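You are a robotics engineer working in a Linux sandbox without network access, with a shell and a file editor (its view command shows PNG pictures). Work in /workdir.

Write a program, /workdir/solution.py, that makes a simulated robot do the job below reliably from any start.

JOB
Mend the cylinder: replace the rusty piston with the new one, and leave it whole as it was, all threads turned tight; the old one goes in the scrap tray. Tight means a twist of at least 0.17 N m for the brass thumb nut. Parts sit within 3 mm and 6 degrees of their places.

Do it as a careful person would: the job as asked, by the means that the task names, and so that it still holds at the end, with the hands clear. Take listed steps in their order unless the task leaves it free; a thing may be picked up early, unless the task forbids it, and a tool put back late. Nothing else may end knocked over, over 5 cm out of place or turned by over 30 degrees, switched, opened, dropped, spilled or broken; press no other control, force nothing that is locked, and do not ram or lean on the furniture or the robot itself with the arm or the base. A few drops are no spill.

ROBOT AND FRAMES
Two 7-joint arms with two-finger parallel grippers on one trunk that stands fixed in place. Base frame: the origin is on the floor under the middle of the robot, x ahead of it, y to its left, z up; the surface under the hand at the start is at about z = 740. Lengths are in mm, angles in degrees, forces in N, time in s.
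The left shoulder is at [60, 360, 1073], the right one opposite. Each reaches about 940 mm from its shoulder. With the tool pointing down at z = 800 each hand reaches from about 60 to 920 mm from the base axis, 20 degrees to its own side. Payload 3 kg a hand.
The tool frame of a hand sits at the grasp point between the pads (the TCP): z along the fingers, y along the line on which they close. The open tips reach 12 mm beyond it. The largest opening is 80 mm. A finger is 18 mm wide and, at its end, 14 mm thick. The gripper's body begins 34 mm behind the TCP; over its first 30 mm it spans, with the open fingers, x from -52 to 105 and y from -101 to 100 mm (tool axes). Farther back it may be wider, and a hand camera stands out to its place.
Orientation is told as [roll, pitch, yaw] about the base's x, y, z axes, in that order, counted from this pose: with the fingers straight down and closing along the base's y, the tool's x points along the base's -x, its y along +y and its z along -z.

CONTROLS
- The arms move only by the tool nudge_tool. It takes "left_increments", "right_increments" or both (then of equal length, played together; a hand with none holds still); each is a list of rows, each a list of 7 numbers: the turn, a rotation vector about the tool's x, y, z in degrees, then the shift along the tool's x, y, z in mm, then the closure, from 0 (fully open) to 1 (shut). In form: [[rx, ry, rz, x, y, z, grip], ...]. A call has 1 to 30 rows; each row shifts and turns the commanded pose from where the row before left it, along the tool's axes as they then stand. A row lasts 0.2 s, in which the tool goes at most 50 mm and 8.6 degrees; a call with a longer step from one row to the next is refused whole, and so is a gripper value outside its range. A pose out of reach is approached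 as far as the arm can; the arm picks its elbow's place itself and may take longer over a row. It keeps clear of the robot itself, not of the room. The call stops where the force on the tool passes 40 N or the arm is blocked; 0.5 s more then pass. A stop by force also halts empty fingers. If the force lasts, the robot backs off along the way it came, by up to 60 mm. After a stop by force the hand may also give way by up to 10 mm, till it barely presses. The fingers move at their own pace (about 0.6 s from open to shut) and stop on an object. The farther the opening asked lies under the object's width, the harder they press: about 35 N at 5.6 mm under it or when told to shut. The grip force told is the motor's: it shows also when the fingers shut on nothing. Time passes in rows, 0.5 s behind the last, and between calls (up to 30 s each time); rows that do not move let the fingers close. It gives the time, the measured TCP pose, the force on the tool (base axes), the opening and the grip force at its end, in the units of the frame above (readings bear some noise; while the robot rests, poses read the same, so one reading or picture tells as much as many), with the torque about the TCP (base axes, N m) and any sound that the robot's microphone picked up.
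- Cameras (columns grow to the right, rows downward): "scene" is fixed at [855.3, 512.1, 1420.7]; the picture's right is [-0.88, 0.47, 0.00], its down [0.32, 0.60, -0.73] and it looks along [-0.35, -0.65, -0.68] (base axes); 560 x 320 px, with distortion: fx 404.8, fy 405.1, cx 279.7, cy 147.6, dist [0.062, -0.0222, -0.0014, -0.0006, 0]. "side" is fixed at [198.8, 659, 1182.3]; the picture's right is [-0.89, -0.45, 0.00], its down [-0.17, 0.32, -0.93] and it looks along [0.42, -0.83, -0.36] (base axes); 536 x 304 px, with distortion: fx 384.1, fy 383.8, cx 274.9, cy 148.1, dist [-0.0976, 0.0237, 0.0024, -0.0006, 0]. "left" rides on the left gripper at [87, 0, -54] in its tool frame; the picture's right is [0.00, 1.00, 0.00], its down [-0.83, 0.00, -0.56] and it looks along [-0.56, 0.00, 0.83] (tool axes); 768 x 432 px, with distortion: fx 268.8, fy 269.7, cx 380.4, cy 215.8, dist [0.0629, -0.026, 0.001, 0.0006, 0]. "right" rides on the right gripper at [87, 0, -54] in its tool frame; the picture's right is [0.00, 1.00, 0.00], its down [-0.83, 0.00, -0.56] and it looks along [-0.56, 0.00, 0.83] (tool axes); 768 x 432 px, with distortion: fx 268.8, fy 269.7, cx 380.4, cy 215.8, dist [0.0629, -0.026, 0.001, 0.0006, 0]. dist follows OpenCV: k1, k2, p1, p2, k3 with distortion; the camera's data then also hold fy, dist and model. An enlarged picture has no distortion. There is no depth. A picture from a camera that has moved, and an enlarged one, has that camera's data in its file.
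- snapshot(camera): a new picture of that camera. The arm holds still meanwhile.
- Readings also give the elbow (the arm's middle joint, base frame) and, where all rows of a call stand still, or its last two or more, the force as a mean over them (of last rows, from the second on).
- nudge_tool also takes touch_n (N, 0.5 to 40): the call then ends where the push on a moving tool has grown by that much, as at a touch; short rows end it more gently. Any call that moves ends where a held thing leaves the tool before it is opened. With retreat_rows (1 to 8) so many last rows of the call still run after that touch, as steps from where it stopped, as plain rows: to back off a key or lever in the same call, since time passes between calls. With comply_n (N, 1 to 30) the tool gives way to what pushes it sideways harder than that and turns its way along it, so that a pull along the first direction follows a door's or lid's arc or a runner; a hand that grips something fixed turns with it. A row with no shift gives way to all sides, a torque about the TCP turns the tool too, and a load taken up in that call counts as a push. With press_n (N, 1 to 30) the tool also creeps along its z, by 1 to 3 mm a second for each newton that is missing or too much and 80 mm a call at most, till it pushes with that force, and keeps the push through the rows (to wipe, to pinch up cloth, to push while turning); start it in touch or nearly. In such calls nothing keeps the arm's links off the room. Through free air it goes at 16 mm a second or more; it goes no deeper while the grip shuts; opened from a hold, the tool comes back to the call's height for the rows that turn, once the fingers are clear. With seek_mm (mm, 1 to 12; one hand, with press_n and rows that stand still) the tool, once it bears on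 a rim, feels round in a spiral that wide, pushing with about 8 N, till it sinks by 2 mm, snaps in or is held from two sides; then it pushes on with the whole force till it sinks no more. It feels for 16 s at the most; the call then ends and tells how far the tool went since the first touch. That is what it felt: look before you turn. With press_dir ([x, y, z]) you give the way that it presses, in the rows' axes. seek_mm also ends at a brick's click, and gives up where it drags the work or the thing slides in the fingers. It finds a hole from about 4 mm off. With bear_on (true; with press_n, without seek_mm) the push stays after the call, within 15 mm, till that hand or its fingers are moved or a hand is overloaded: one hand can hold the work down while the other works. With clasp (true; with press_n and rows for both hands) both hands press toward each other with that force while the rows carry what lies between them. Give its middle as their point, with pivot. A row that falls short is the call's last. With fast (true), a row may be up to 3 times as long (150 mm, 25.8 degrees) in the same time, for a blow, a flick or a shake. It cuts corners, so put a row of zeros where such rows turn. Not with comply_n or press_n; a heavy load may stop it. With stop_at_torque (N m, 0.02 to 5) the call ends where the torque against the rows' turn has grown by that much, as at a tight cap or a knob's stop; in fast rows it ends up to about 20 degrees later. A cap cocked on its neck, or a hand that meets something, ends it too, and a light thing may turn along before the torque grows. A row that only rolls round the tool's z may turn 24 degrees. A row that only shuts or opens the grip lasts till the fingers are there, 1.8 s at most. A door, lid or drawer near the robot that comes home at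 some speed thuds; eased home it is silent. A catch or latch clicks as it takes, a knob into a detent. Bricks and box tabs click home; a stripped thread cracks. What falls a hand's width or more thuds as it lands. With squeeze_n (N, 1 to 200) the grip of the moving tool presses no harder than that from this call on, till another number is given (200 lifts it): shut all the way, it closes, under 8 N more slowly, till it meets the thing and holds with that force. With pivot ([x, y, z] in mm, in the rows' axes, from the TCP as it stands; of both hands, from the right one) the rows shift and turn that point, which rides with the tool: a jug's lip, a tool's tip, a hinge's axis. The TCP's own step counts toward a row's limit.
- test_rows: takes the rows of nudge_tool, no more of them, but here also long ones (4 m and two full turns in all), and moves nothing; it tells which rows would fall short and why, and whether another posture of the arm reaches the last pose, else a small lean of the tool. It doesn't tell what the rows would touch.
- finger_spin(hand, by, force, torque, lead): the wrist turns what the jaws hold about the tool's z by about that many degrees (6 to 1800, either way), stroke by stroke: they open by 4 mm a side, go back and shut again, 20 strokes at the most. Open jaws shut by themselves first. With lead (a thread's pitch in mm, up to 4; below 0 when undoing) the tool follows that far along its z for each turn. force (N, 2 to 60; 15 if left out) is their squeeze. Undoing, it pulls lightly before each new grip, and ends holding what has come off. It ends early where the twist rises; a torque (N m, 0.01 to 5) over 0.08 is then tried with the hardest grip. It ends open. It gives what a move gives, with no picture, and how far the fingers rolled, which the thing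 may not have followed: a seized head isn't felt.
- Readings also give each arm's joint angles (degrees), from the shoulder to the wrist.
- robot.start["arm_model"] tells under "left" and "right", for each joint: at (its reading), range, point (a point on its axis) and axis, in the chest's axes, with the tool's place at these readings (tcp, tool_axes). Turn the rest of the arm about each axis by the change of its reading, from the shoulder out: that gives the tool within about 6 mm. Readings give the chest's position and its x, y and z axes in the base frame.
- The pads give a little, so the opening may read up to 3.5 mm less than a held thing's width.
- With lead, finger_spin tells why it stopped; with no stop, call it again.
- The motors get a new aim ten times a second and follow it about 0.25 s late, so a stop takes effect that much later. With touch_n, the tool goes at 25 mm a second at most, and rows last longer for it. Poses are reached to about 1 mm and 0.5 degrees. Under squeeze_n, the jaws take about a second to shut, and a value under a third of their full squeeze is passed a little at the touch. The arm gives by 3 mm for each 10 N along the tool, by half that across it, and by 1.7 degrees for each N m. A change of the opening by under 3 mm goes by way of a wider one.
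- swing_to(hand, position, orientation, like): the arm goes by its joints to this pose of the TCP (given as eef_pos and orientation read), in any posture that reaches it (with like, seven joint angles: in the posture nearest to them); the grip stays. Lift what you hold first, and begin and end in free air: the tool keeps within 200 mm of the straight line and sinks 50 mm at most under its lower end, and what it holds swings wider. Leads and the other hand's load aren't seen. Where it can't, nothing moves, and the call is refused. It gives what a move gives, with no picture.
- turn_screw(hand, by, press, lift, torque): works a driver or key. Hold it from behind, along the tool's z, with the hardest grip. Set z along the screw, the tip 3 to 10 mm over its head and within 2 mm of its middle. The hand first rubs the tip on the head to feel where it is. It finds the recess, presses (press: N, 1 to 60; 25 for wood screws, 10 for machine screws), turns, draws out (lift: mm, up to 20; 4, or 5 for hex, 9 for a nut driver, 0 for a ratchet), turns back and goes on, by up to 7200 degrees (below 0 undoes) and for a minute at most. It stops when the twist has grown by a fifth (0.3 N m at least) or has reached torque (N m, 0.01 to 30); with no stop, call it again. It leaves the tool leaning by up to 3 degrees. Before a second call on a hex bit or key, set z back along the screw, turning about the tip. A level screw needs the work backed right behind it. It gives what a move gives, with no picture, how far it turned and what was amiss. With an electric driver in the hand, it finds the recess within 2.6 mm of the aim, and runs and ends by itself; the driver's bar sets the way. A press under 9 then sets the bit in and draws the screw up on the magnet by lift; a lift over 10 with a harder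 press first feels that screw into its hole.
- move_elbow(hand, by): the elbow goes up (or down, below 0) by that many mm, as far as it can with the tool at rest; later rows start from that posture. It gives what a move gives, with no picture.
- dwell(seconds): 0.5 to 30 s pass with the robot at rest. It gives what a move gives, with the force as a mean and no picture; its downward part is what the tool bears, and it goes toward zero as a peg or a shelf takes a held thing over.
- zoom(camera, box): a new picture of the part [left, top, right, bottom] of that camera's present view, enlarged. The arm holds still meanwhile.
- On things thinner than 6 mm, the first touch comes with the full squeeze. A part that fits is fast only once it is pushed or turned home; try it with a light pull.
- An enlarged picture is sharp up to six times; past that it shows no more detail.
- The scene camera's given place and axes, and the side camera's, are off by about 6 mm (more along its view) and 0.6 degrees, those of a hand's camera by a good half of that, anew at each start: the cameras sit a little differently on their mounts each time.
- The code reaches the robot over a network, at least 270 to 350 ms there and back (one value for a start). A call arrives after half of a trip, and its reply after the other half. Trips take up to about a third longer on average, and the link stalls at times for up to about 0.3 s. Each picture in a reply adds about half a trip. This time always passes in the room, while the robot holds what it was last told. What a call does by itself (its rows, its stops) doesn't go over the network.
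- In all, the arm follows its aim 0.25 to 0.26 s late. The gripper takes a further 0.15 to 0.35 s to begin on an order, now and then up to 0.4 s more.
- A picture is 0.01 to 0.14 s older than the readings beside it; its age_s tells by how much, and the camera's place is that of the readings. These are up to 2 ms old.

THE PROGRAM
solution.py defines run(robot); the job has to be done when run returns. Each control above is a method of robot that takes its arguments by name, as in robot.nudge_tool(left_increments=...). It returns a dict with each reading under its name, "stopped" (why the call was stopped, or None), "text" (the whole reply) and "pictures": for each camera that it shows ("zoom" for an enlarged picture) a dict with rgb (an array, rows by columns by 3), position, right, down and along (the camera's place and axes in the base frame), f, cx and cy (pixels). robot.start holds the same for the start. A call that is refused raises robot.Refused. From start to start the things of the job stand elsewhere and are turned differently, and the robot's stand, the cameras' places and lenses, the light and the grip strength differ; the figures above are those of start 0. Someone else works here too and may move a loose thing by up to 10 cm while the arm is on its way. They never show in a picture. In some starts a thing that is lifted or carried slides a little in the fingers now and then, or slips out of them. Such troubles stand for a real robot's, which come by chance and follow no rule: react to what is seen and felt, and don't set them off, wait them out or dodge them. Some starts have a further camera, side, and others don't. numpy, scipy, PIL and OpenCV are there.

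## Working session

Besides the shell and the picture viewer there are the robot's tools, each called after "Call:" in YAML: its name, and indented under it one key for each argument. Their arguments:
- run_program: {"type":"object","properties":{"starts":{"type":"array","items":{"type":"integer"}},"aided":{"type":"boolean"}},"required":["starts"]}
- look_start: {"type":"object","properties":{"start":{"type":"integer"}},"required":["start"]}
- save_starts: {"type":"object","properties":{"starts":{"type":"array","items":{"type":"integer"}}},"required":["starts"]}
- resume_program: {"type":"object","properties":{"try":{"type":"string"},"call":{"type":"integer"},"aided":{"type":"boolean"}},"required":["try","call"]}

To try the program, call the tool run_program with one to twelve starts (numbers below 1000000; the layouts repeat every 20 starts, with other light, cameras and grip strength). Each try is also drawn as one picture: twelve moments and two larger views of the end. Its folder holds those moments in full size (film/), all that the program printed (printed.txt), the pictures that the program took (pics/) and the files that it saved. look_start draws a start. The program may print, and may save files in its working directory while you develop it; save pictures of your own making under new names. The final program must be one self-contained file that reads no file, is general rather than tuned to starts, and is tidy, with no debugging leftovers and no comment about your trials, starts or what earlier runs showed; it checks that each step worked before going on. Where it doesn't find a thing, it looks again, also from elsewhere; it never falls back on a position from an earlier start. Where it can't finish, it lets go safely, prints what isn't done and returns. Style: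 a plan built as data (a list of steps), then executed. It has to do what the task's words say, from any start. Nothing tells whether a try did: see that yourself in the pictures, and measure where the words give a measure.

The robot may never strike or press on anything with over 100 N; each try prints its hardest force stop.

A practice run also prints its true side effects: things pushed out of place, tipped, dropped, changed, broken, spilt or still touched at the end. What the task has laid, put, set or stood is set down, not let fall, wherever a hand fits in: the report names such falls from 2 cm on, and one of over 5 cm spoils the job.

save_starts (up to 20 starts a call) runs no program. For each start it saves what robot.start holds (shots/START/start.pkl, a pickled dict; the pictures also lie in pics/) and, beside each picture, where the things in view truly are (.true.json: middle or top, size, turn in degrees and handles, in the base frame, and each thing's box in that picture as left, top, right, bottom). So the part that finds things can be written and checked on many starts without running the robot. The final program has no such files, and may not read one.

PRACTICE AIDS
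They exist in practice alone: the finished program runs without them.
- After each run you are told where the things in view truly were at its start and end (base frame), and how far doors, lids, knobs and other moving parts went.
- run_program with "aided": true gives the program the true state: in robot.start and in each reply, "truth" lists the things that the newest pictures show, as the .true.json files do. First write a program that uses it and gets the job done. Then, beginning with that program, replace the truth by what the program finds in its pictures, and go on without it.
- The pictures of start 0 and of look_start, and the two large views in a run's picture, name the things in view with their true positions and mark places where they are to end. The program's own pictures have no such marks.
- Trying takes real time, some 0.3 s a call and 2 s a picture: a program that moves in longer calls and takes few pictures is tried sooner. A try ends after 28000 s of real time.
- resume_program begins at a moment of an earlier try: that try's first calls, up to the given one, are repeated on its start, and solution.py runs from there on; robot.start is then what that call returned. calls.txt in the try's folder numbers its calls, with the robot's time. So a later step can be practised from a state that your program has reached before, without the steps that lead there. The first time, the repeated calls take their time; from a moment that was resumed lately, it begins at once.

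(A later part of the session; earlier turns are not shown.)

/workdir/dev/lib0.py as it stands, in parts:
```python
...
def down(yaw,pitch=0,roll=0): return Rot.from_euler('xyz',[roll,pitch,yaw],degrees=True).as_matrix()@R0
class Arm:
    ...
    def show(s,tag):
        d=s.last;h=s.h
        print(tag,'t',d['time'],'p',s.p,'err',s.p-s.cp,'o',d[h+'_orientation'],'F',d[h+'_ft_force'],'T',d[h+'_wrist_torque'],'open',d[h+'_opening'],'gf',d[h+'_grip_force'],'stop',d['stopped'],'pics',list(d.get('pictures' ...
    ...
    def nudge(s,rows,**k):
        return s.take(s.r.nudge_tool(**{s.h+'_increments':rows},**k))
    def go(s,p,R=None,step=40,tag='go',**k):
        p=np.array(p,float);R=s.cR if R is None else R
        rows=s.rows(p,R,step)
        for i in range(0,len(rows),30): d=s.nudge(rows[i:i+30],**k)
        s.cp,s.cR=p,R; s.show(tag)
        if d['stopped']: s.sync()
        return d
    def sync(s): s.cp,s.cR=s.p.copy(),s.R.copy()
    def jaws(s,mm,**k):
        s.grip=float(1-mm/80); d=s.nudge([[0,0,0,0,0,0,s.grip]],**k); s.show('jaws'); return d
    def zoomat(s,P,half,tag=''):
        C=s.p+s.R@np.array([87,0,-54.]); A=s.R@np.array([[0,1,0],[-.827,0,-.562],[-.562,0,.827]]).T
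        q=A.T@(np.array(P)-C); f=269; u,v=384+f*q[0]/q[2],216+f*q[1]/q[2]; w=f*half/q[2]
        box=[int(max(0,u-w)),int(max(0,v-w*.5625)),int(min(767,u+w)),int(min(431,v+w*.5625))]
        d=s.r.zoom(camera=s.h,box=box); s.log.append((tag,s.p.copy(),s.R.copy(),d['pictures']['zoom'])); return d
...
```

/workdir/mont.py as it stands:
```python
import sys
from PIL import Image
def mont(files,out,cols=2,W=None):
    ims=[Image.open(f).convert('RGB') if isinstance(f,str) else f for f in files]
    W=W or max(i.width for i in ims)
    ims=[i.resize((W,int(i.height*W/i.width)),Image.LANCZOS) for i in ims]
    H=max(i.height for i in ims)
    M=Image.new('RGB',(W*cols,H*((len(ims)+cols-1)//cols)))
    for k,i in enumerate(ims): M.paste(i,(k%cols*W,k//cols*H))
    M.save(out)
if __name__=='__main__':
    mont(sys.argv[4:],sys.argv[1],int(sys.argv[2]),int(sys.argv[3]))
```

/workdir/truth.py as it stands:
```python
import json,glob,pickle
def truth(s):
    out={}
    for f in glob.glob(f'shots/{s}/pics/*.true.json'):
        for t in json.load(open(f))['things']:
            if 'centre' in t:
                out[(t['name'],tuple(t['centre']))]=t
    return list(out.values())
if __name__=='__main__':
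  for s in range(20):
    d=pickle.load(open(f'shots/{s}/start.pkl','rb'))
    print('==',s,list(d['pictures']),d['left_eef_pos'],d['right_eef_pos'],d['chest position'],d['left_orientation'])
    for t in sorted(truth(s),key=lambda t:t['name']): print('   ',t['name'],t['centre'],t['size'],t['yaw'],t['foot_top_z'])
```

View /workdir/my/a.png

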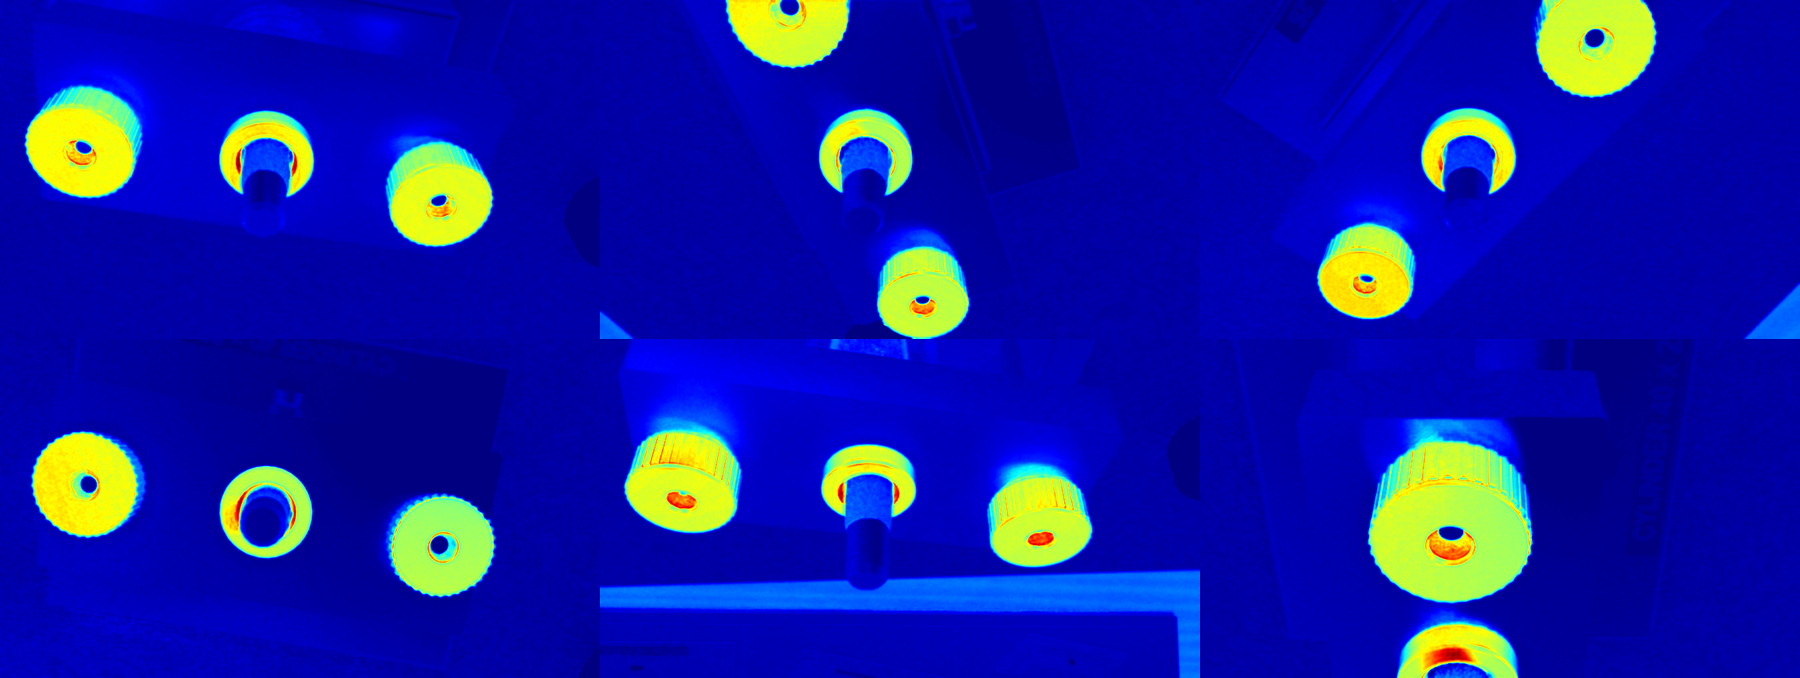

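```bash
cd /workdir; cat > t2.py <<'E'
import pickle,numpy as np
np.set_printoptions(precision=4,suppress=True,linewidth=160)
R0=np.diag([-1.,1,-1])
o=[]
for s in range(20):
    d=pickle.load(open(f'shots/{s}/start.pkl','rb'))
    for h in ('left','right'):
        z=d['pictures'][h]; A=np.array([z['right'],z['down'],z['along']]).T
        tcp=np.array(d['arm_model'][h]['tcp'])+[0,0,1073]
        o.append([*(R0@(z['position']-d[h+'_eef_pos'])),*(R0@(z['position']-tcp)),np.degrees(np.arctan2(z['along'][0],-z['along'][2])),z['f'],z['fy'],z['cx'],z['cy'],z['dist'][0]])
o=np.array(o); print(o[:10].round(2)); print(o.mean(0),o.std(0))
E
python3 t2.py
```

```text
[[ 86.4   -0.3  -52.7   86.5   -0.2  -52.7   34.2  268.8  269.7  380.4  215.8    0.06]
 [ 86.9   -0.5  -53.8   86.8   -0.1  -53.9   34.24 268.8  269.7  380.4  215.8    0.06]
 [ 87.2   -0.3  -52.3   87.3   -0.1  -52.4   34.2  268.8  269.7  380.4  215.8    0.06]
 [ 86.5    0.1  -53.7   86.6    0.3  -53.7   34.23 268.8  269.7  380.4  215.8    0.06]
 [ 86.3   -0.3  -52.6   86.3   -0.1  -52.7   34.21 268.8  269.7  380.4  215.8    0.06]
 [ 87.7   -0.1  -53.1   87.5    0.2  -53.1   34.22 268.8  269.7  380.4  215.8    0.06]
 [ 86.7   -0.8  -52.4   86.7   -0.5  -52.5   34.18 268.8  269.7  380.4  215.8    0.06]
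 [ 86.7   -0.3  -53.8   86.7    0.2  -53.9   34.19 268.8  269.7  380.4  215.8    0.06]
 [ 86.9   -0.5  -52.4   87.    -0.4  -52.5   34.23 268.8  269.7  380.4  215.8    0.06]
 [ 86.6    0.2  -53.8   86.7    0.3  -53.9   34.25 268.8  269.7  380.4  215.8    0.06]]
[ 86.695   -0.125  -53.1425  86.6975  -0.0225 -53.1575  34.2148 268.8    269.7    380.4    215.8      0.0629] [0.3449 0.32   0.6572 0.3213 0.2937 0.6442 0.041  0.     0.     0.     0.     0.    ]
```

```bash
cd /workdir; cat > t3.py <<'E'
import pickle,numpy as np,cv2
from scipy.optimize import least_squares
from scipy.spatial.transform import Rotation as Rot
np.set_printoptions(precision=3,suppress=True,linewidth=160)
log=pickle.load(open('runs/003_start0/log.pkl','rb'))
M=np.array([[0,1,0],[-.827,0,-.5622],[-.5622,0,.827]]).T; T=np.array([86.7,0,-53.7])
a=np.linspace(0,2*np.pi,72,endpoint=False); D=np.c_[np.cos(a),np.sin(a)]
def solid(prof): return np.concatenate([np.c_[r*D,np.full(72,z)] for r,z in prof])
obs=[]
init=np.array([[510,-11,863],[525,75,863],[517,32,854.]])
for i,(tag,p,R,z) in enumerate(log[:7]):
    A=np.array([z['right'],z['down'],z['along']]).T; A=Rot.from_matrix(A).as_matrix()
    f=cv2.GaussianBlur(z['rgb'].astype(np.float32),(0,0),0.8)
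    y=(f[...,1]-f[...,2])/(f[...,1]+f[...,2]+10)
    m=(y>0.36).astype(np.uint8)
    cs,_=cv2.findContours(m,cv2.RETR_EXTERNAL,cv2.CHAIN_APPROX_NONE)
    for c in cs:
        if cv2.contourArea(c)<2000: continue
        h=cv2.convexHull(c); c=c[:,0].astype(float)
        keep=np.array([cv2.pointPolygonTest(h,tuple(q),True)<3 for q in c])&(c[:,0]>1)&(c[:,1]>1)&(c[:,0]<766)&(c[:,1]<433)
        e=(c[keep]-[z['cx'],z['cy']])/z['f']
        q=(init-z['position'])@A; k=np.argmin(np.linalg.norm(q[:,:2]/q[:,2:]-e.mean(0),axis=1))
        if i>=5 and k!=0: continue
        obs.append((i,k,e[::2],z['position'],A,p+R@T,R@M,z['f']))
def res(x,mode,det=False):
    dR=Rot.from_rotvec(np.radians(x[:3])).as_matrix(); P=x[6:15].reshape(3,3)
    nut=solid([(x[15]-.6,0),(x[15],-.8),(x[15],-x[16])]); bush=solid([(x[17]-.6,0),(x[17],-.8),(x[17],-x[18])])
    out=[]
    for i,k,e,C,A,C2,A2,f in obs:
        if mode: C,A=C2,A2
        C=C+A@M.T@x[3:6]; A=A@dR
        q=((bush if k==2 else nut)+P[k]-C)@A; h=((q[:,:2]/q[:,2:])@D.T).max(0)
        r=((e@D.T-h).max(1)+.5/f)*q[:,2].mean(); out.append(r)
        if det: print(i,k,len(r),np.median(r).round(2),np.sqrt(np.mean(r**2)).round(2))
    return np.concatenate(out+[x[:3]/5,x[3:6]/30])
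for mode in (0,1):
    x0=np.r_[np.zeros(6),init.ravel(),12.5,11,11,6]
    s=least_squares(res,x0,args=(mode,),loss='soft_l1',f_scale=.15)
    print(mode,s.cost,s.x[:6],'\n',s.x[6:15].reshape(3,3),s.x[15:],np.linalg.norm(s.x[6:8]-s.x[9:11])); 
    if mode==0: res(s.x,mode,True)
E
time python3 t3.py
```

```text
0 155.7398621460872 [ 0.31   0.295 -0.112 -0.893  5.51   2.1  ] 
 [[509.795 -11.476 863.202]
 [524.786  75.377 862.943]
 [517.111  31.844 854.21 ]] [11.989 11.427 11.471  5.531] 88.13745290637326
0 1 179 0.02 0.48
0 2 131 -0.0 0.5
0 0 190 -0.01 0.49
1 1 169 -0.13 0.48
1 2 135 -0.07 0.43
1 0 121 0.15 1.0
2 0 177 -0.1 0.42
2 2 132 -0.04 0.48
2 1 145 0.15 0.42
3 1 205 -0.05 0.56
3 2 164 0.05 0.1
3 0 196 -0.03 0.74
4 1 173 -0.16 0.43
4 2 122 0.07 0.34
4 0 210 -0.17 0.38
5 0 292 0.01 0.26
6 0 241 0.15 3.64
1 161.22947703180807 [ 0.002  0.371 -0.085 -0.183  5.387  3.253] 
 [[510.004 -11.595 862.076]
 [524.994  75.516 861.915]
 [517.379  31.841 853.045]] [11.989 11.559 11.485  5.616] 88.3909775788681
real	0m6.291s
user	0m5.194s
sys	0m0.522s
```

```bash
cd /workdir; cat >> t3.py <<'E'
from PIL import Image
from mont import mont
x=least_squares(res,x0,args=(0,),loss='cauchy',f_scale=.15).x; print(x); res(x,0,True)
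dR=Rot.from_rotvec(np.radians(x[:3])).as_matrix(); P=x[6:15].reshape(3,3)
nut=solid([(x[15]-.6,0),(x[15],-.8),(x[15],-x[16])]); bush=solid([(x[17]-.6,0),(x[17],-.8),(x[17],-x[18])])
ims=[cv2.resize(l[3]['rgb'],None,fx=2,fy=2) for l in log[:7]]
for i,k,e,C,A,C2,A2,f in obs:
    z=log[i][3]; C=C+A@M.T@x[3:6]; A=A@dR
    q=((bush if k==2 else nut)+P[k]-C)@A; uv=(q[:,:2]/q[:,2:]*f+[z['cx'],z['cy']])*2+.5
    cv2.polylines(ims[i],[cv2.convexHull(np.round(uv).astype(np.int32))],True,(255,0,0),1)
    for u in (e*f+[z['cx'],z['cy']])*2+.5: cv2.circle(ims[i],tuple(np.round(u).astype(int)),1,(0,255,0),-1)
mont([Image.fromarray(ims[0][150:700]),Image.fromarray(ims[3][150:700])],'my/a.png',1)
E
python3 t3.py | tail -20
```

```text
 [524.994  75.516 861.915]
 [517.379  31.841 853.045]] [11.989 11.559 11.485  5.616] 88.3909775788681
[  0.114   0.213  -0.142   0.001   5.803   1.704 509.664 -11.57  863.066 524.736  75.507 862.778 517.13   31.841 854.133  12.238  10.79   11.567   5.627]
0 1 179 0.02 0.53
0 2 131 -0.07 0.55
0 0 190 0.01 0.54
1 1 169 -0.07 0.53
1 2 135 -0.07 0.47
1 0 121 -0.01 0.99
2 0 177 -0.04 0.45
2 2 132 -0.08 0.53
2 1 145 0.04 0.3
3 1 205 -0.15 0.66
3 2 164 0.01 0.07
3 0 196 -0.07 0.83
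4 1 173 -0.07 0.49
4 2 122 -0.0 0.35
4 0 210 -0.1 0.43
5 0 292 0.03 0.28
6 0 241 0.14 3.85
```

View /workdir/my/a.png

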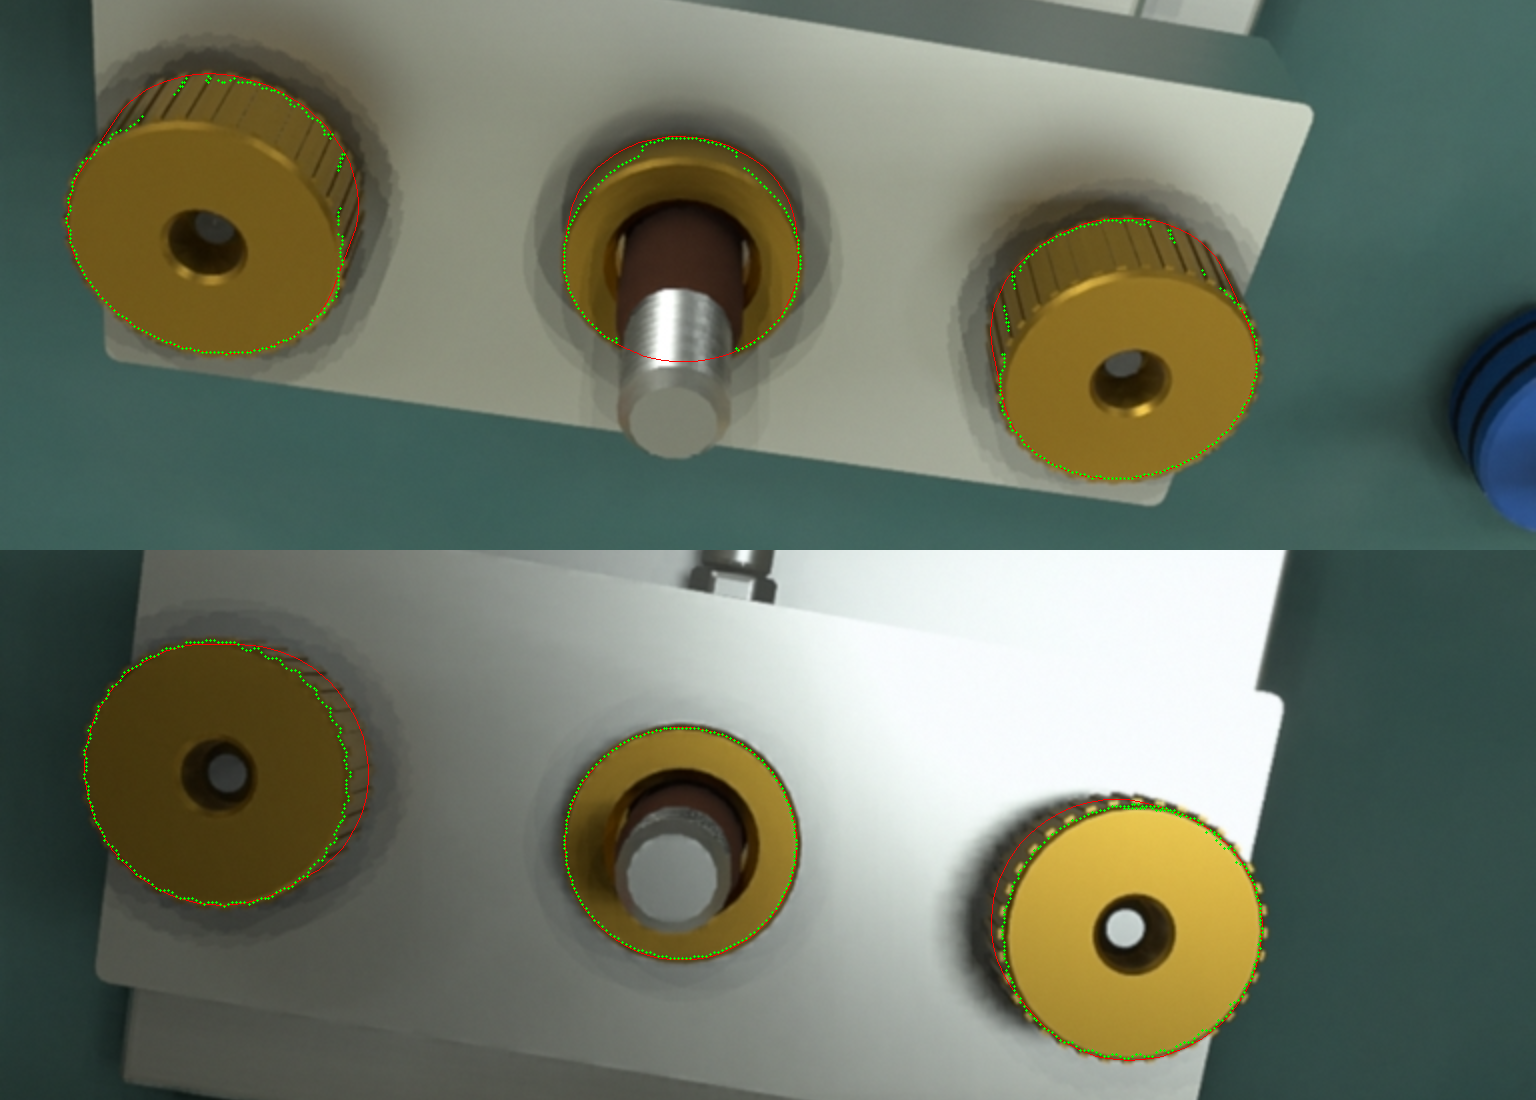

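```bash
cd /workdir
cat > dev/e5.py <<'E'
def run(robot):
    a=Arm(robot,'right'); a.grip=1.
    def j7(): return a.last['right_joint angles'][6]
    def roll(deg,g,st=24):
        n=int(np.ceil(abs(deg)/st)); return [[0,0,deg/n,0,0,0,g]]*n
    op=1-34/80
    def still(g,n=1): return [[0,0,0,0,0,0,g]]*n
    def tr(name): print('   ',[(t['centre'],t['yaw'],t['tilt']) for t in a.last.get('truth',[]) if name in t['name'] and 'centre' in t])
    def snap(tag):
        d=robot.snapshot(camera='right'); a.log.append((tag,a.p.copy(),a.R.copy(),d['pictures']['right']))
    def touch(mm,n=3):
        d=a.nudge([[0,0,0,0,0,1.5,a.grip]]*int(mm/1.5),touch_n=n); a.sync(); a.show('touch')
    a.go([509.7,-11.3,900]); 
    a.go([480,-80,900],down(150)); a.go([450,-130,900],down(60)); a.go([450,-130,900],down(0)); a.go([450,-130,773]); touch(12); a.jaws(40); a.go([450,-130,900]); a.zoomat([450,-130,765],40,'nutmat'); tr('nut')
    a.go([524.8,75.4,910],down(-45)); a.go([524.8,75.4,863],step=20)
    for i in range(10):
        d=a.nudge(still(1)+roll(-288,1)+[[0,0,0,0,0,-2.8,1]]+still(1,3),squeeze_n=25); print(d.get('right_mean force'),a.p,j7())
        if i>1 and abs(d['right_mean force'][2])<1.5: break
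        d=a.nudge([[0,0,0,0,0,2,1]]+still(op)+roll(288,op))
    a.sync(); a.grip=1; a.go([524.8,75.4,920]); a.zoomat(a.p,40,'nuthand')
    a.go([500,0,920],down(150)); a.go([450,-130,920],down(60)); a.go([450,-190,900],down(0)); a.go([450,-190,773]); touch(12); a.jaws(40); a.go([450,-190,930])
    C=np.array([517.2,31.9,0])
    a.go(C+[0,0,940],down(0)); a.zoomat(C+[0,0,850],80,'nonuts'); a.grip=1-66/80
    a.go(C+[0,0,910],down(80.15)); a.zoomat(C+[0,0,850],80,'nonuts'); a.go(C+[0,0,850],step=15); a.jaws(0,squeeze_n=200); snap('covergrip'); tr('cover')
    a.go(C+[0,0,860],step=3); a.go(C+[0,0,925],step=15); tr('cover'); tr('rusty'); snap('coverhand'); a.zoomat(a.p+[0,0,-5],65,'coverhand')
    d=robot.zoom(camera='side',box=[220,90,330,250])
    a.go([470,200,925]); a.go([470,200,780]); touch(12); a.jaws(66); a.go([470,200,900]); a.zoomat([470,200,770],80,'covermat'); tr('cover')
    a.go(C+[0,0,940],down(0)); snap('bare'); a.zoomat(C+[0,0,830],85,'withrusty'); a.grip=1-30/80
    a.go(C+[0,0,900],down(80.15)); a.go(C+[0,0,868],step=15); a.jaws(0); a.go(C+[0,0,878],step=3); a.go(C+[0,0,960],step=15); tr('rusty'); snap('rustyhand'); a.zoomat(a.p+[0,0,-45],70,'rustyhand')
    a.go([628,-216,960],down(0)); a.go([628,-216,844]); touch(12); a.jaws(40); a.go([628,-216,920]); a.zoomat([628,-216,790],110,'tray'); tr('rusty')
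    a.go(C+[0,0,940],down(0)); a.zoomat(C+[0,0,820],100,'bare')
    a.go(C+[0,0,900],down(0)); a.zoomat(C+[0,0,840],70,'bare')
    a.go(C+[40,0,920],down(0,25)); a.zoomat(C+[0,0,840],70,'bare')
    a.go([601,180,900],down(0)); a.zoomat([601,180,790],60,'new')
    pickle.dump(a.log,open('log.pkl','wb'))
E
cat dev/lib0.py dev/e5.py > solution.py
```

```text
(no output)
```

Call:
resume_program:
  try: "004_start0"
  call: 36
  aided: true

```text
start 0: the program ran to its end; ended at 266 s after 77 calls; force stops 0; side effects: none; picture: runs/007_start0/film.png
truly, at the start (base frame, mm): demonstration cylinder middle [517.0, 32.0, 805.0], turned -100.0 degrees; new piston middle [601.0, 180.0, 799.0], turned 34.0 degrees; cylinder cover middle [517.0, 32.0, 841.0], turned -100.0 degrees; brass thumb nut middle [525.0, 75.0, 855.0], turned -100.0 degrees; brass thumb nut middle [510.0, -11.0, 855.0], turned -100.0 degrees; rusty piston middle [517.0, 32.0, 833.0], turned -100.0 degrees; scrap tray top [628.0, -216.0, 756.0], turned 93.0 degrees; scrap tray middle [628.0, -216.0, 767.0], turned -87.0 degrees; cylinder service board middle [555.0, 31.0, 746.0], turned -87.0 degrees
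truly, at the end (base frame, mm): demonstration cylinder middle [517.0, 32.0, 805.0], turned -100.0 degrees; new piston middle [601.0, 180.0, 799.0], turned 34.0 degrees; cylinder cover middle [469.0, 199.0, 765.0], turned -100.0 degrees; brass thumb nut middle [451.0, -190.0, 759.0], turned 156.0 degrees; brass thumb nut middle [449.0, -130.0, 759.0], turned 165.0 degrees; rusty piston middle [627.0, -216.0, 803.0], turned -179.0 degrees; scrap tray top [628.0, -216.0, 756.0], turned 93.0 degrees; cylinder service board middle [555.0, 31.0, 746.0], turned -87.0 degrees; cylinder leaflet middle [861.0, 11.0, 873.0], turned -91.0 degrees; scrap tray middle [628.0, -216.0, 767.0], turned -87.0 degrees; yellow light sensor middle [494.0, 719.0, 749.0], turned -15.0 degrees
.0, 0)]
go t 235.6 p [516.8  32.5 940.4] err [-0.4  0.6  0.4] o [-0.1, 0.2, -0.3] F [-0.9, 0.5, -1.2] T [-0.04, -0.01, 0.01] open 65.8 gf 0.0 stop None pics []
go t 239.6 p [516.9  33.2 902.4] err [-0.3  1.3  2.4] o [0.0, 0.3, 80.3] F [0.8, 0.2, 0.6] T [-0.04, 0.05, 0.0] open 29.6 gf 0.2 stop None pics []
go t 241.1 p [518.   32.3 870.8] err [0.8 0.4 2.8] o [0.0, 0.2, 80.1] F [-0.6, 0.4, -0.1] T [-0.01, -0.01, 0.0] open 29.6 gf 0.2 stop None pics []
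jaws t 242.5 p [517.8  32.3 870.7] err [0.6 0.4 2.7] o [0.0, 0.3, 80.1] F [0.2, -0.1, 0.5] T [0.0, 0.01, 0.01] open 11.3 gf 34.9 stop None pics []
go t 244.1 p [516.5  32.5 881. ] err [-0.7  0.6  3. ] o [0.0, 0.2, 80.0] F [0.6, -0.6, -1.2] T [0.02, -0.03, 0.01] open 11.3 gf 35.2 stop None pics []
go t 246.2 p [516.7  32.6 960.5] err [-0.5  0.7  0.5] o [0.1, 0.3, 80.1] F [-0.8, -0.5, -1.3] T [-0.06, -0.03, 0.04] open 11.2 gf 34.9 stop None pics []
    [([516.0, 32.0, 923.0], -100.0, 0)]
go t 250.2 p [ 627.3 -215.3  963.2] err [-0.7  0.7  3.2] o [-0.2, -0.2, 0.2] F [0.3, 0.5, -1.0] T [-0.04, 0.01, 0.01] open 11.2 gf 35.7 stop None pics []
go t 251.7 p [ 626.8 -216.1  845.9] err [-1.2 -0.1  1.9] o [-0.3, -0.3, 0.3] F [-0.9, -0.9, -0.7] T [0.03, 0.0, -0.01] open 11.2 gf 35.3 stop None pics []
touch t 253.8 p [ 627.9 -215.5  840.4] err [0. 0. 0.] o [-0.3, -0.3, 0.3] F [0.4, 0.6, -1.1] T [-0.02, 0.02, -0.01] open 11.3 gf 35.0 stop stopped in row 6 (right hand): the force on the tool changed by as much as was asked; the commanded pose now lies on the row's line, as far along as the tool got pics []
jaws t 255.2 p [ 627.6 -215.8  840.4] err [-0.3 -0.3  0. ] o [-0.2, -0.3, 0.3] F [0.0, 0.7, 0.8] T [0.01, 0.01, -0.02] open 40.2 gf 0.1 stop None pics []
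go t 256.5 p [ 628.2 -217.1  920.9] err [ 0.2 -1.1  0.9] o [0.1, -0.1, -0.2] F [0.4, 0.6, -0.7] T [0.02, 0.0, 0.02] open 40.2 gf 0.0 stop None pics []
    [([627.0, -216.0, 803.0], -179.0, 0)]
go t 259.2 p [518.1  32.4 940.3] err [0.9 0.5 0.3] o [0.0, 0.2, -0.4] F [1.0, -0.2, -0.3] T [0.04, 0.02, 0.0] open 40.2 gf 0.0 stop None pics []
go t 260.9 p [518.3  32.2 899. ] err [ 1.1  0.3 -1. ] o [0.2, 0.3, -0.4] F [0.4, 0.4, -0.8] T [0.02, -0.03, 0.02] open 40.2 gf 0.0 stop None pics []
go t 263.2 p [558.2  30.5 919.8] err [ 1.  -1.4 -0.2] o [0.2, 25.1, 0.0] F [1.2, -0.9, -0.5] T [0.02, 0.04, 0.01] open 40.2 gf 0.1 stop None pics []
go t 265.4 p [602.4 179.1 901.8] err [ 1.4 -0.9  1.8] o [0.0, 0.5, -0.3] F [0.6, -1.0, 0.3] T [0.05, 0.04, 0.0] open 40.2 gf 0.0 stop None pics []
```

```bash
cd /workdir; cat runs/007*/printed.txt | sed 's/pics \[\]//; s/stop None//' | cut -c1-170 | grep -v "^go.*open \(39\|40\|6[56]\|79\)" | head -50; python3 - <<'E'
import pickle
from PIL import Image
from mont import mont
log=pickle.load(open('runs/007_start0/log.pkl','rb'))
print([l[0] for l in log])
mont([Image.fromarray(l[3]['rgb']) for l in log],'my/a.png',4,500)
E
```

```text
go t 99.7 p [509.3 -10.8 899.8] err [-0.4  0.5 -0.2] o [0.2, 0.0, -122.8] F [0.5, -0.8, -1.0] T [0.04, 0.01, 0.0] open 24.0 gf 17.5  
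go t 102.7 p [478.9 -81.2 901.5] err [-1.1 -1.2  1.5] o [-0.2, -0.1, 150.1] F [0.0, -0.3, 0.3] T [-0.02, 0.03, 0.03] open 24.0 gf 17.3  
go t 106.0 p [ 450.  -129.9  900.3] err [0.  0.1 0.3] o [0.0, 0.0, 60.4] F [0.4, -0.2, -1.0] T [0.01, 0.0, 0.01] open 24.0 gf 16.9  
go t 108.5 p [ 450.5 -130.4  900.6] err [ 0.5 -0.4  0.6] o [0.0, -0.1, 0.3] F [0.4, -0.4, 0.2] T [-0.04, -0.01, 0.0] open 24.0 gf 17.4  
go t 110.1 p [ 450.1 -130.7  771.9] err [ 0.1 -0.7 -1.1] o [0.2, 0.0, -0.2] F [0.0, -0.4, -0.8] T [-0.03, -0.02, 0.02] open 24.0 gf 17.8  
touch t 112.3 p [ 449.9 -130.5  767. ] err [0. 0. 0.] o [0.1, 0.0, -0.2] F [-0.4, 0.0, 0.6] T [0.02, -0.04, 0.0] open 24.0 gf 17.1 stop stopped in row 7 (right hand): the
jaws t 113.5 p [ 450.  -130.5  767. ] err [0.1 0.  0. ] o [0.1, 0.0, -0.2] F [-0.4, -0.4, -0.3] T [-0.01, 0.0, -0.03] open 39.9 gf 0.0  
    [([525.0, 75.0, 855.0], -100.0, 0), ([449.0, -130.0, 759.0], 165.0, 0)]
[5.28, 4.38, -5.03] [525.   76.  863.1] -164.8
[3.1, 0.8, -4.55] [524.9  76.  863.6] -164.8
[-0.18, 0.71, -5.27] [525.   76.  864.5] -164.4
[3.55, 4.15, -2.83] [524.9  75.9 866.6] -164.5
[1.4, 3.19, -4.21] [524.6  76.  866.6] -164.6
[-0.01, 0.6, -5.09] [524.4  75.5 867.1] -164.5
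[-0.27, 0.91, -5.44] [524.7  75.4 868.3] -164.5
[2.13, -1.18, -1.01] [524.2  75.9 870.4] -164.3
go t 189.4 p [525.6  75.5 921.2] err [0.8 0.1 1.2] o [0.0, 0.1, -117.0] F [0.2, -0.9, -0.4] T [-0.02, 0.02, -0.02] open 24.5 gf 20.3  
go t 193.2 p [500.3  -0.3 920.9] err [ 0.3 -0.3  0.9] o [0.1, -0.1, 150.1] F [0.2, -0.2, -1.0] T [0.02, 0.01, 0.0] open 24.5 gf 21.2  
go t 196.4 p [ 450.7 -129.8  920.7] err [0.7 0.2 0.7] o [0.1, 0.5, 60.1] F [0.9, -0.5, -0.7] T [0.03, -0.01, 0.02] open 24.5 gf 20.5  
go t 198.8 p [ 450.9 -190.7  901.6] err [ 0.9 -0.7  1.6] o [0.0, 0.3, 0.0] F [0.6, 0.0, 0.3] T [0.07, 0.0, 0.0] open 24.5 gf 20.6  
go t 200.8 p [ 449.9 -191.9  772.8] err [-0.1 -1.9 -0.2] o [-0.2, 0.1, 0.1] F [-0.4, -0.4, -1.0] T [-0.01, -0.03, 0.01] open 24.5 gf 20.3  
touch t 203.1 p [ 450.6 -190.3  765.6] err [0. 0. 0.] o [-0.2, 0.1, 0.1] F [0.0, 0.1, -0.2] T [-0.02, -0.01, 0.0] open 24.5 gf 20.6 stop stopped in row 7 (right hand): th
jaws t 204.5 p [ 450.6 -190.3  765.6] err [0. 0. 0.] o [-0.2, 0.1, 0.1] F [0.4, -0.2, 0.2] T [-0.03, 0.0, -0.01] open 40.7 gf 0.0  
jaws t 217.9 p [517.1  31.8 849.9] err [-0.1 -0.1 -0.1] o [0.2, 0.0, 80.1] F [0.8, -0.1, 0.1] T [-0.01, -0.04, 0.01] open 49.6 gf 35.0  
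    [([517.0, 31.0, 841.0], -100.0, 0)]
go t 220.1 p [516.9  31.9 860.4] err [-0.3  0.   0.4] o [0.2, 0.0, 80.1] F [0.5, 0.3, -1.9] T [0.0, -0.01, 0.02] open 49.6 gf 35.5  
go t 221.9 p [517.7  31.2 924.4] err [ 0.5 -0.7 -0.6] o [0.2, 0.1, 80.1] F [0.2, 1.1, -3.0] T [0.01, -0.01, 0.02] open 49.6 gf 35.2  
    [([518.0, 31.0, 916.0], -100.0, 0)]
    [([517.0, 32.0, 833.0], -100.0, 0)]
go t 225.3 p [469.6 199.6 925.8] err [-0.4 -0.4  0.8] o [0.1, 0.0, 80.0] F [0.8, 0.3, -1.8] T [0.01, 0.02, 0.0] open 49.6 gf 34.9  
go t 227.0 p [468.5 199.3 780. ] err [-1.5 -0.7  0. ] o [0.1, -0.1, 80.1] F [0.1, 0.8, -2.2] T [0.05, -0.02, -0.01] open 49.6 gf 35.0  
touch t 229.1 p [469.8 199.6 773.8] err [0. 0. 0.] o [0.2, 0.0, 80.1] F [0.4, -0.4, -2.6] T [0.01, 0.0, -0.02] open 49.6 gf 35.0 stop stopped in row 7 (right hand): the f
jaws t 230.4 p [469.8 199.8 774.1] err [0.  0.2 0.3] o [0.2, 0.0, 80.1] F [0.4, 0.0, -0.1] T [0.01, 0.01, 0.02] open 65.8 gf 0.0  
    [([469.0, 199.0, 765.0], -100.0, 0)]
go t 239.6 p [516.9  33.2 902.4] err [-0.3  1.3  2.4] o [0.0, 0.3, 80.3] F [0.8, 0.2, 0.6] T [-0.04, 0.05, 0.0] open 29.6 gf 0.2  
go t 241.1 p [518.   32.3 870.8] err [0.8 0.4 2.8] o [0.0, 0.2, 80.1] F [-0.6, 0.4, -0.1] T [-0.01, -0.01, 0.0] open 29.6 gf 0.2  
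jaws t 242.5 p [517.8  32.3 870.7] err [0.6 0.4 2.7] o [0.0, 0.3, 80.1] F [0.2, -0.1, 0.5] T [0.0, 0.01, 0.01] open 11.3 gf 34.9  
go t 244.1 p [516.5  32.5 881. ] err [-0.7  0.6  3. ] o [0.0, 0.2, 80.0] F [0.6, -0.6, -1.2] T [0.02, -0.03, 0.01] open 11.3 gf 35.2  
go t 246.2 p [516.7  32.6 960.5] err [-0.5  0.7  0.5] o [0.1, 0.3, 80.1] F [-0.8, -0.5, -1.3] T [-0.06, -0.03, 0.04] open 11.2 gf 34.9  
    [([516.0, 32.0, 923.0], -100.0, 0)]
go t 250.2 p [ 627.3 -215.3  963.2] err [-0.7  0.7  3.2] o [-0.2, -0.2, 0.2] F [0.3, 0.5, -1.0] T [-0.04, 0.01, 0.01] open 11.2 gf 35.7  
go t 251.7 p [ 626.8 -216.1  845.9] err [-1.2 -0.1  1.9] o [-0.3, -0.3, 0.3] F [-0.9, -0.9, -0.7] T [0.03, 0.0, -0.01] open 11.2 gf 35.3  
touch t 253.8 p [ 627.9 -215.5  840.4] err [0. 0. 0.] o [-0.3, -0.3, 0.3] F [0.4, 0.6, -1.1] T [-0.02, 0.02, -0.01] open 11.3 gf 35.0 stop stopped in row 6 (right hand): 
jaws t 255.2 p [ 627.6 -215.8  840.4] err [-0.3 -0.3  0. ] o [-0.2, -0.3, 0.3] F [0.0, 0.7, 0.8] T [0.01, 0.01, -0.02] open 40.2 gf 0.1  
    [([627.0, -216.0, 803.0], -179.0, 0)]
['nutmat', 'nuthand', 'nonuts', 'nonuts', 'covergrip', 'coverhand', 'coverhand', 'covermat', 'bare', 'withrusty', 'rustyhand', 'rustyhand', 'tray', 'bare', 'bare', 'bare', 'new']
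```

View /workdir/my/a.png

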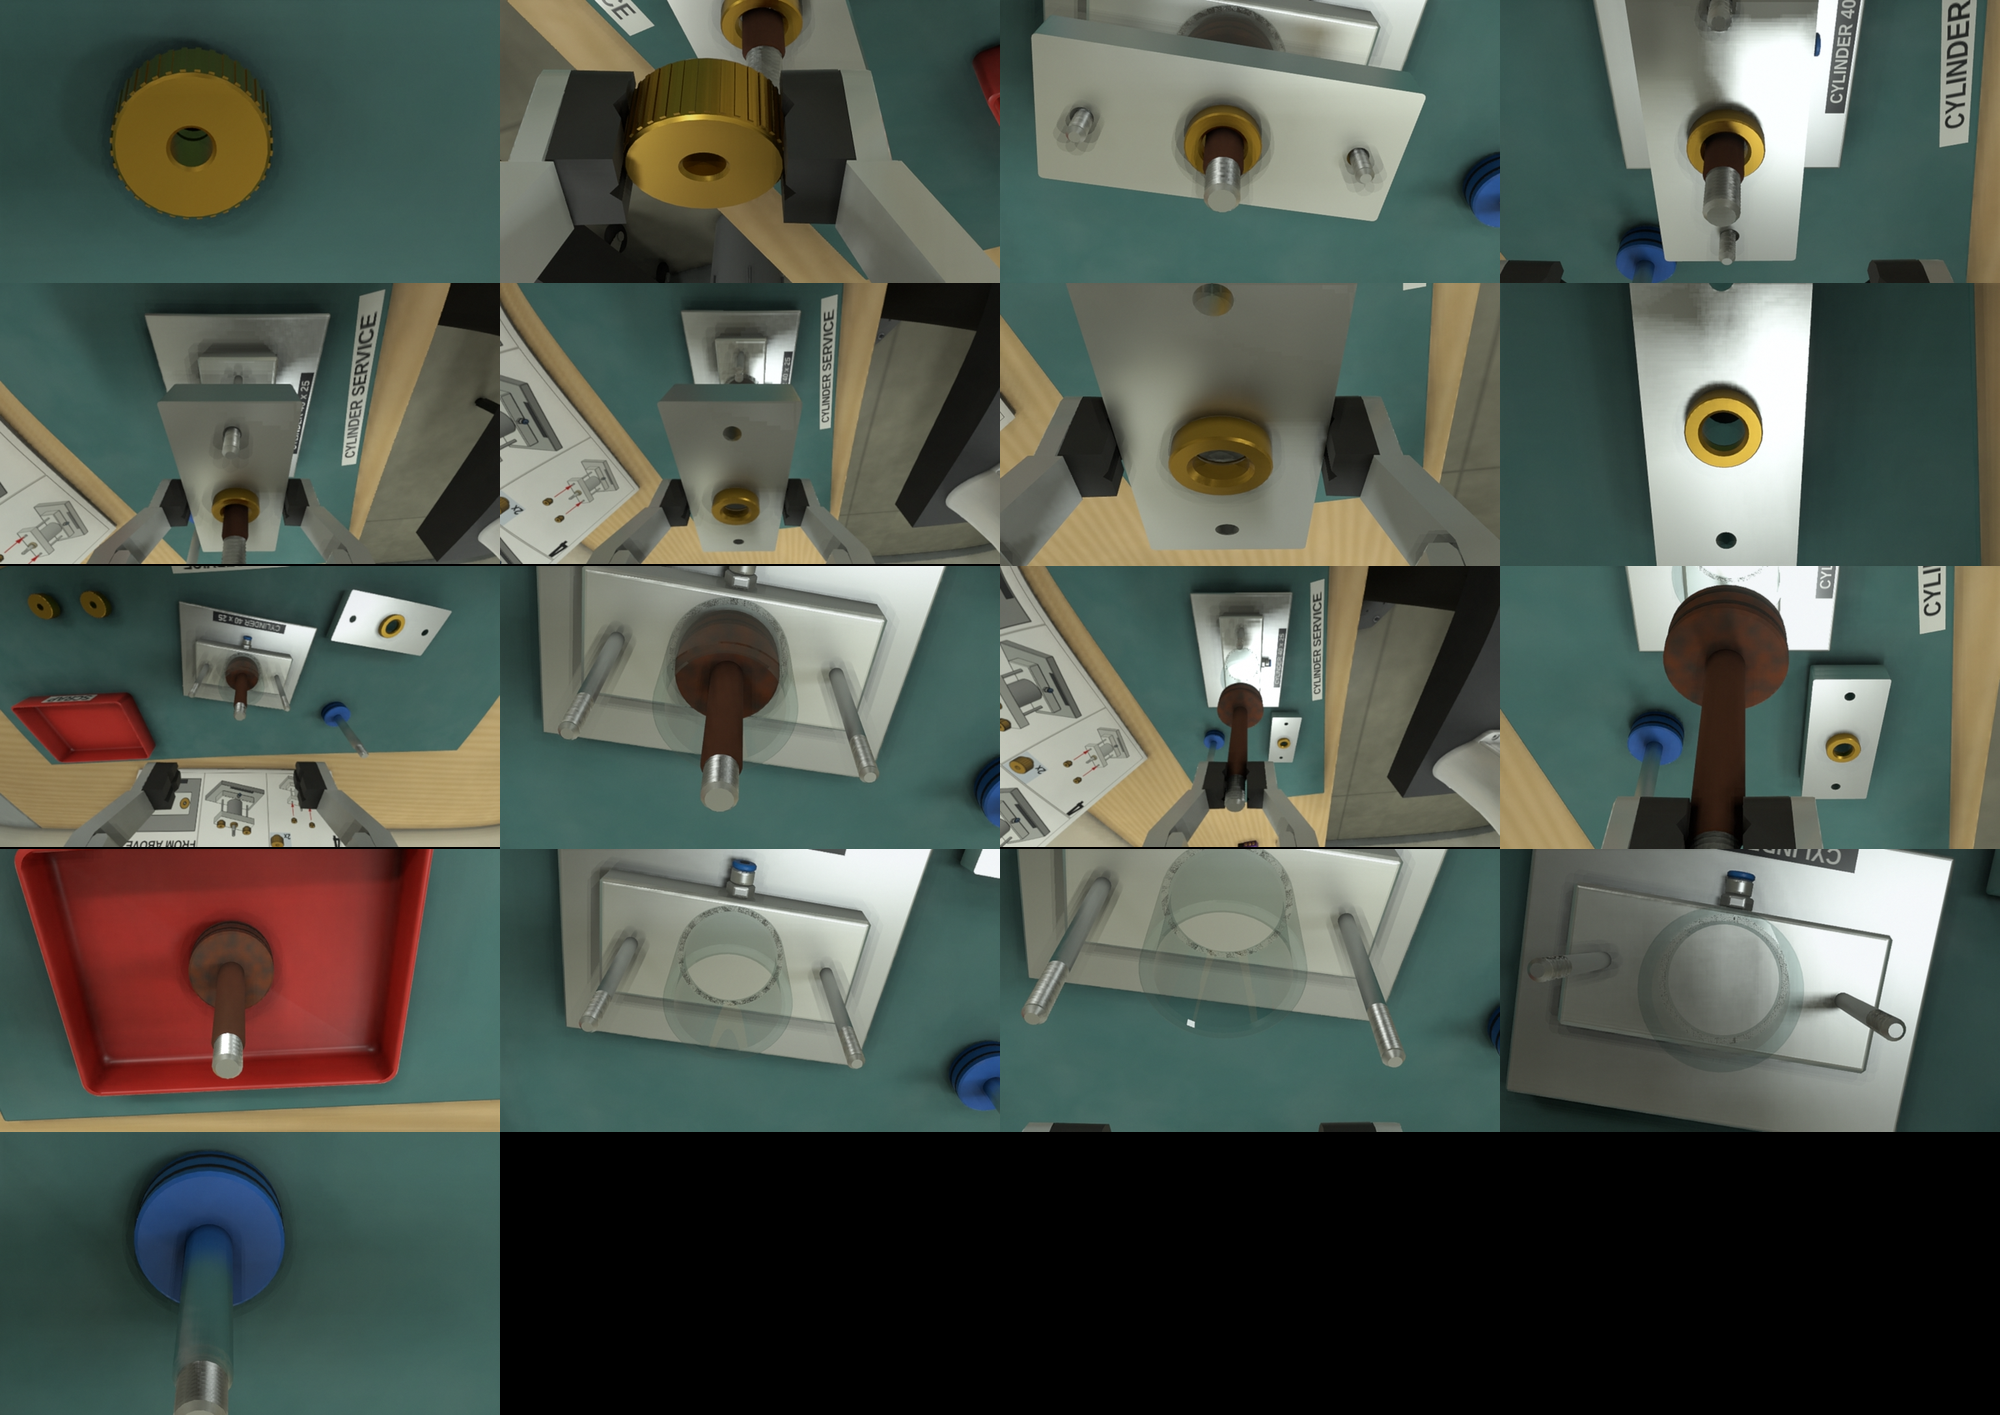

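```bash
cd /workdir
cat > t4.py <<'E'
import pickle,numpy as np,cv2
from truth import truth
np.set_printoptions(precision=2,suppress=True,linewidth=200)
def proj(z,P):
    A=np.array([z['right'],z['down'],z['along']]).T; q=(np.array(P,float)-z['position'])@A
    K=np.array([[z['f'],0,z['cx']],[0,z['fy'],z['cy']],[0,0,1]])
    return cv2.projectPoints(q[None],np.zeros(3),np.zeros(3),K,z['dist'])[0].ravel()
rows=[]
for s in range(20):
  d=pickle.load(open(f'shots/{s}/start.pkl','rb')); T={t['name']:t for t in truth(s)}
  for h in ('left','right','scene'):
    z=d['pictures'][h]; f=cv2.GaussianBlur(z['rgb'].astype(np.float32),(0,0),.8); R,G,B=f[...,0],f[...,1],f[...,2]
    teal=((G-R)/(G+R+10)>.12)&((B-G)/(B+G+10)<.15)&(G>30)
    mat=np.median(f[teal],0)
    wood=np.median(f[((G-B)/(G+B+10)>.12)&(R>G)&(R<G*1.45)&(G>90)],0)
    def best(name,dz,score):
        u,v=proj(z,np.array(T[name]['centre'])+[0,0,dz]).astype(int)
        if not(10<u<f.shape[1]-10 and 10<v<f.shape[0]-10): return np.full(3,np.nan)
        p=f[v-9:v+10,u-9:u+10].reshape(-1,3); k=np.argsort(-score(p))[:30]; return np.median(p[k],0)
    nut=best('brass thumb nut',5,lambda p:p[:,1]-p[:,2]); blue=best('new piston',-32,lambda p:p[:,2]-p[:,1]); red=best('scrap tray',0,lambda p:p[:,0]-p[:,1])
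    rows.append([mat,wood,nut,blue,red])
rows=np.array(rows)
for gains in (0,1):
  X=rows.copy()
  if gains:
    ref=np.median(rows[:,0]/rows[:,0,1:2],0); print('ref',ref); X=X*(ref/(rows[:,0]/rows[:,0,1:2]))[:,None]
  for k,n in enumerate(['mat','wood','nut','blue','red']):
    R,G,B=X[:,k].T
    print(n,'G',np.nanpercentile(G,[0,50,100]),'G-B',np.nanpercentile((G-B)/(G+B+10),[0,5,50,95,100]),'R-G',np.nanpercentile((R-G)/(R+G+10),[0,5,50,95,100]))
E
python3 t4.py
```

```text
mat G [ 74.89  95.79 136.41] G-B [-0.05 -0.02  0.01  0.04  0.05] R-G [-0.23 -0.22 -0.19 -0.16 -0.14]
wood G [106.78 140.86 190.6 ] G-B [0.12 0.13 0.16 0.19 0.2 ] R-G [0.03 0.03 0.06 0.09 0.11]
nut G [ 40.02  99.61 237.61] G-B [0.02 0.34 0.43 0.48 0.51] R-G [-0.02  0.06  0.1   0.13  0.15]
blue G [ 44.53  76.74 115.74] G-B [-0.31 -0.29 -0.26 -0.19  0.06] R-G [-0.35 -0.32 -0.27 -0.2   0.02]
red G [33.04 44.52 98.41] G-B [-0.02  0.01  0.05  0.08  0.09] R-G [0.28 0.42 0.51 0.56 0.57]
ref [0.67 1.   0.97]
mat G [ 74.89  95.79 136.41] G-B [0.01 0.01 0.01 0.01 0.01] R-G [-0.19 -0.19 -0.19 -0.19 -0.19]
wood G [106.78 140.86 190.6 ] G-B [0.15 0.16 0.17 0.17 0.18] R-G [0.05 0.05 0.06 0.07 0.07]
nut G [ 40.02  99.61 237.61] G-B [0.03 0.35 0.43 0.48 0.49] R-G [-0.02  0.08  0.1   0.11  0.12]
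blue G [ 44.53  76.74 115.74] G-B [-0.28 -0.28 -0.26 -0.19  0.02] R-G [-0.32 -0.31 -0.27 -0.22 -0.02]
red G [33.04 44.52 98.41] G-B [0.01 0.03 0.05 0.07 0.07] R-G [0.27 0.42 0.52 0.55 0.56]
```

```bash
cd /workdir; python3 - <<'E'
import pickle,numpy as np,cv2
from PIL import Image
from mont import mont
log=pickle.load(open('runs/007_start0/log.pkl','rb'))
for tag,p,R,z in log: print(tag,(R.T@(z['position']-p)).round(2),z['f'])
def ch(rgb):
    f=cv2.GaussianBlur(rgb.astype(np.float32),(0,0),.7); t=(f[...,1]-f[...,0])/(f[...,1]+f[...,0]+10)
    return Image.fromarray(np.clip(128-(t-.1)*800,0,255).astype(np.uint8))
a=log[8][3]['rgb'][20:260,240:730]; b=np.array(Image.open('runs/002_start0/pics/004_zoom.png').convert('RGB')); c=log[15][3]['rgb']
mont([Image.fromarray(a),ch(a),Image.fromarray(b),ch(b),Image.fromarray(c),ch(c)],'my/a.png',2,760)
E
```

```text
nutmat [ 86.9    0.29 -54.2 ] 1952.3
nuthand [ 86.32  -0.16 -54.05] 905.1
nonuts [ 86.89   0.   -54.  ] 819.8
nonuts [ 86.49   0.41 -53.7 ] 702.0
covergrip [ 86.49   0.22 -53.8 ] 268.8
coverhand [ 86.56   0.63 -54.15] 268.8
coverhand [ 86.44   0.55 -54.05] 589.4
covermat [ 8.616e+01 -2.000e-02 -5.360e+01] 978.5
bare [ 86.59  -0.35 -53.8 ] 268.8
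withrusty [ 86.59  -0.35 -53.7 ] 848.9
rustyhand [ 86.79   0.22 -53.75] 268.8
rustyhand [ 86.69   0.24 -53.75] 728.5
tray [ 86.81  -0.31 -53.95] 716.5
bare [ 86.49  -0.5  -53.5 ] 751.3
bare [ 8.678e+01  8.000e-02 -5.375e+01] 789.7
bare [ 8.734e+01 -1.000e-02 -5.373e+01] 918.9
new [ 87.48   0.54 -53.74] 1194.8
```

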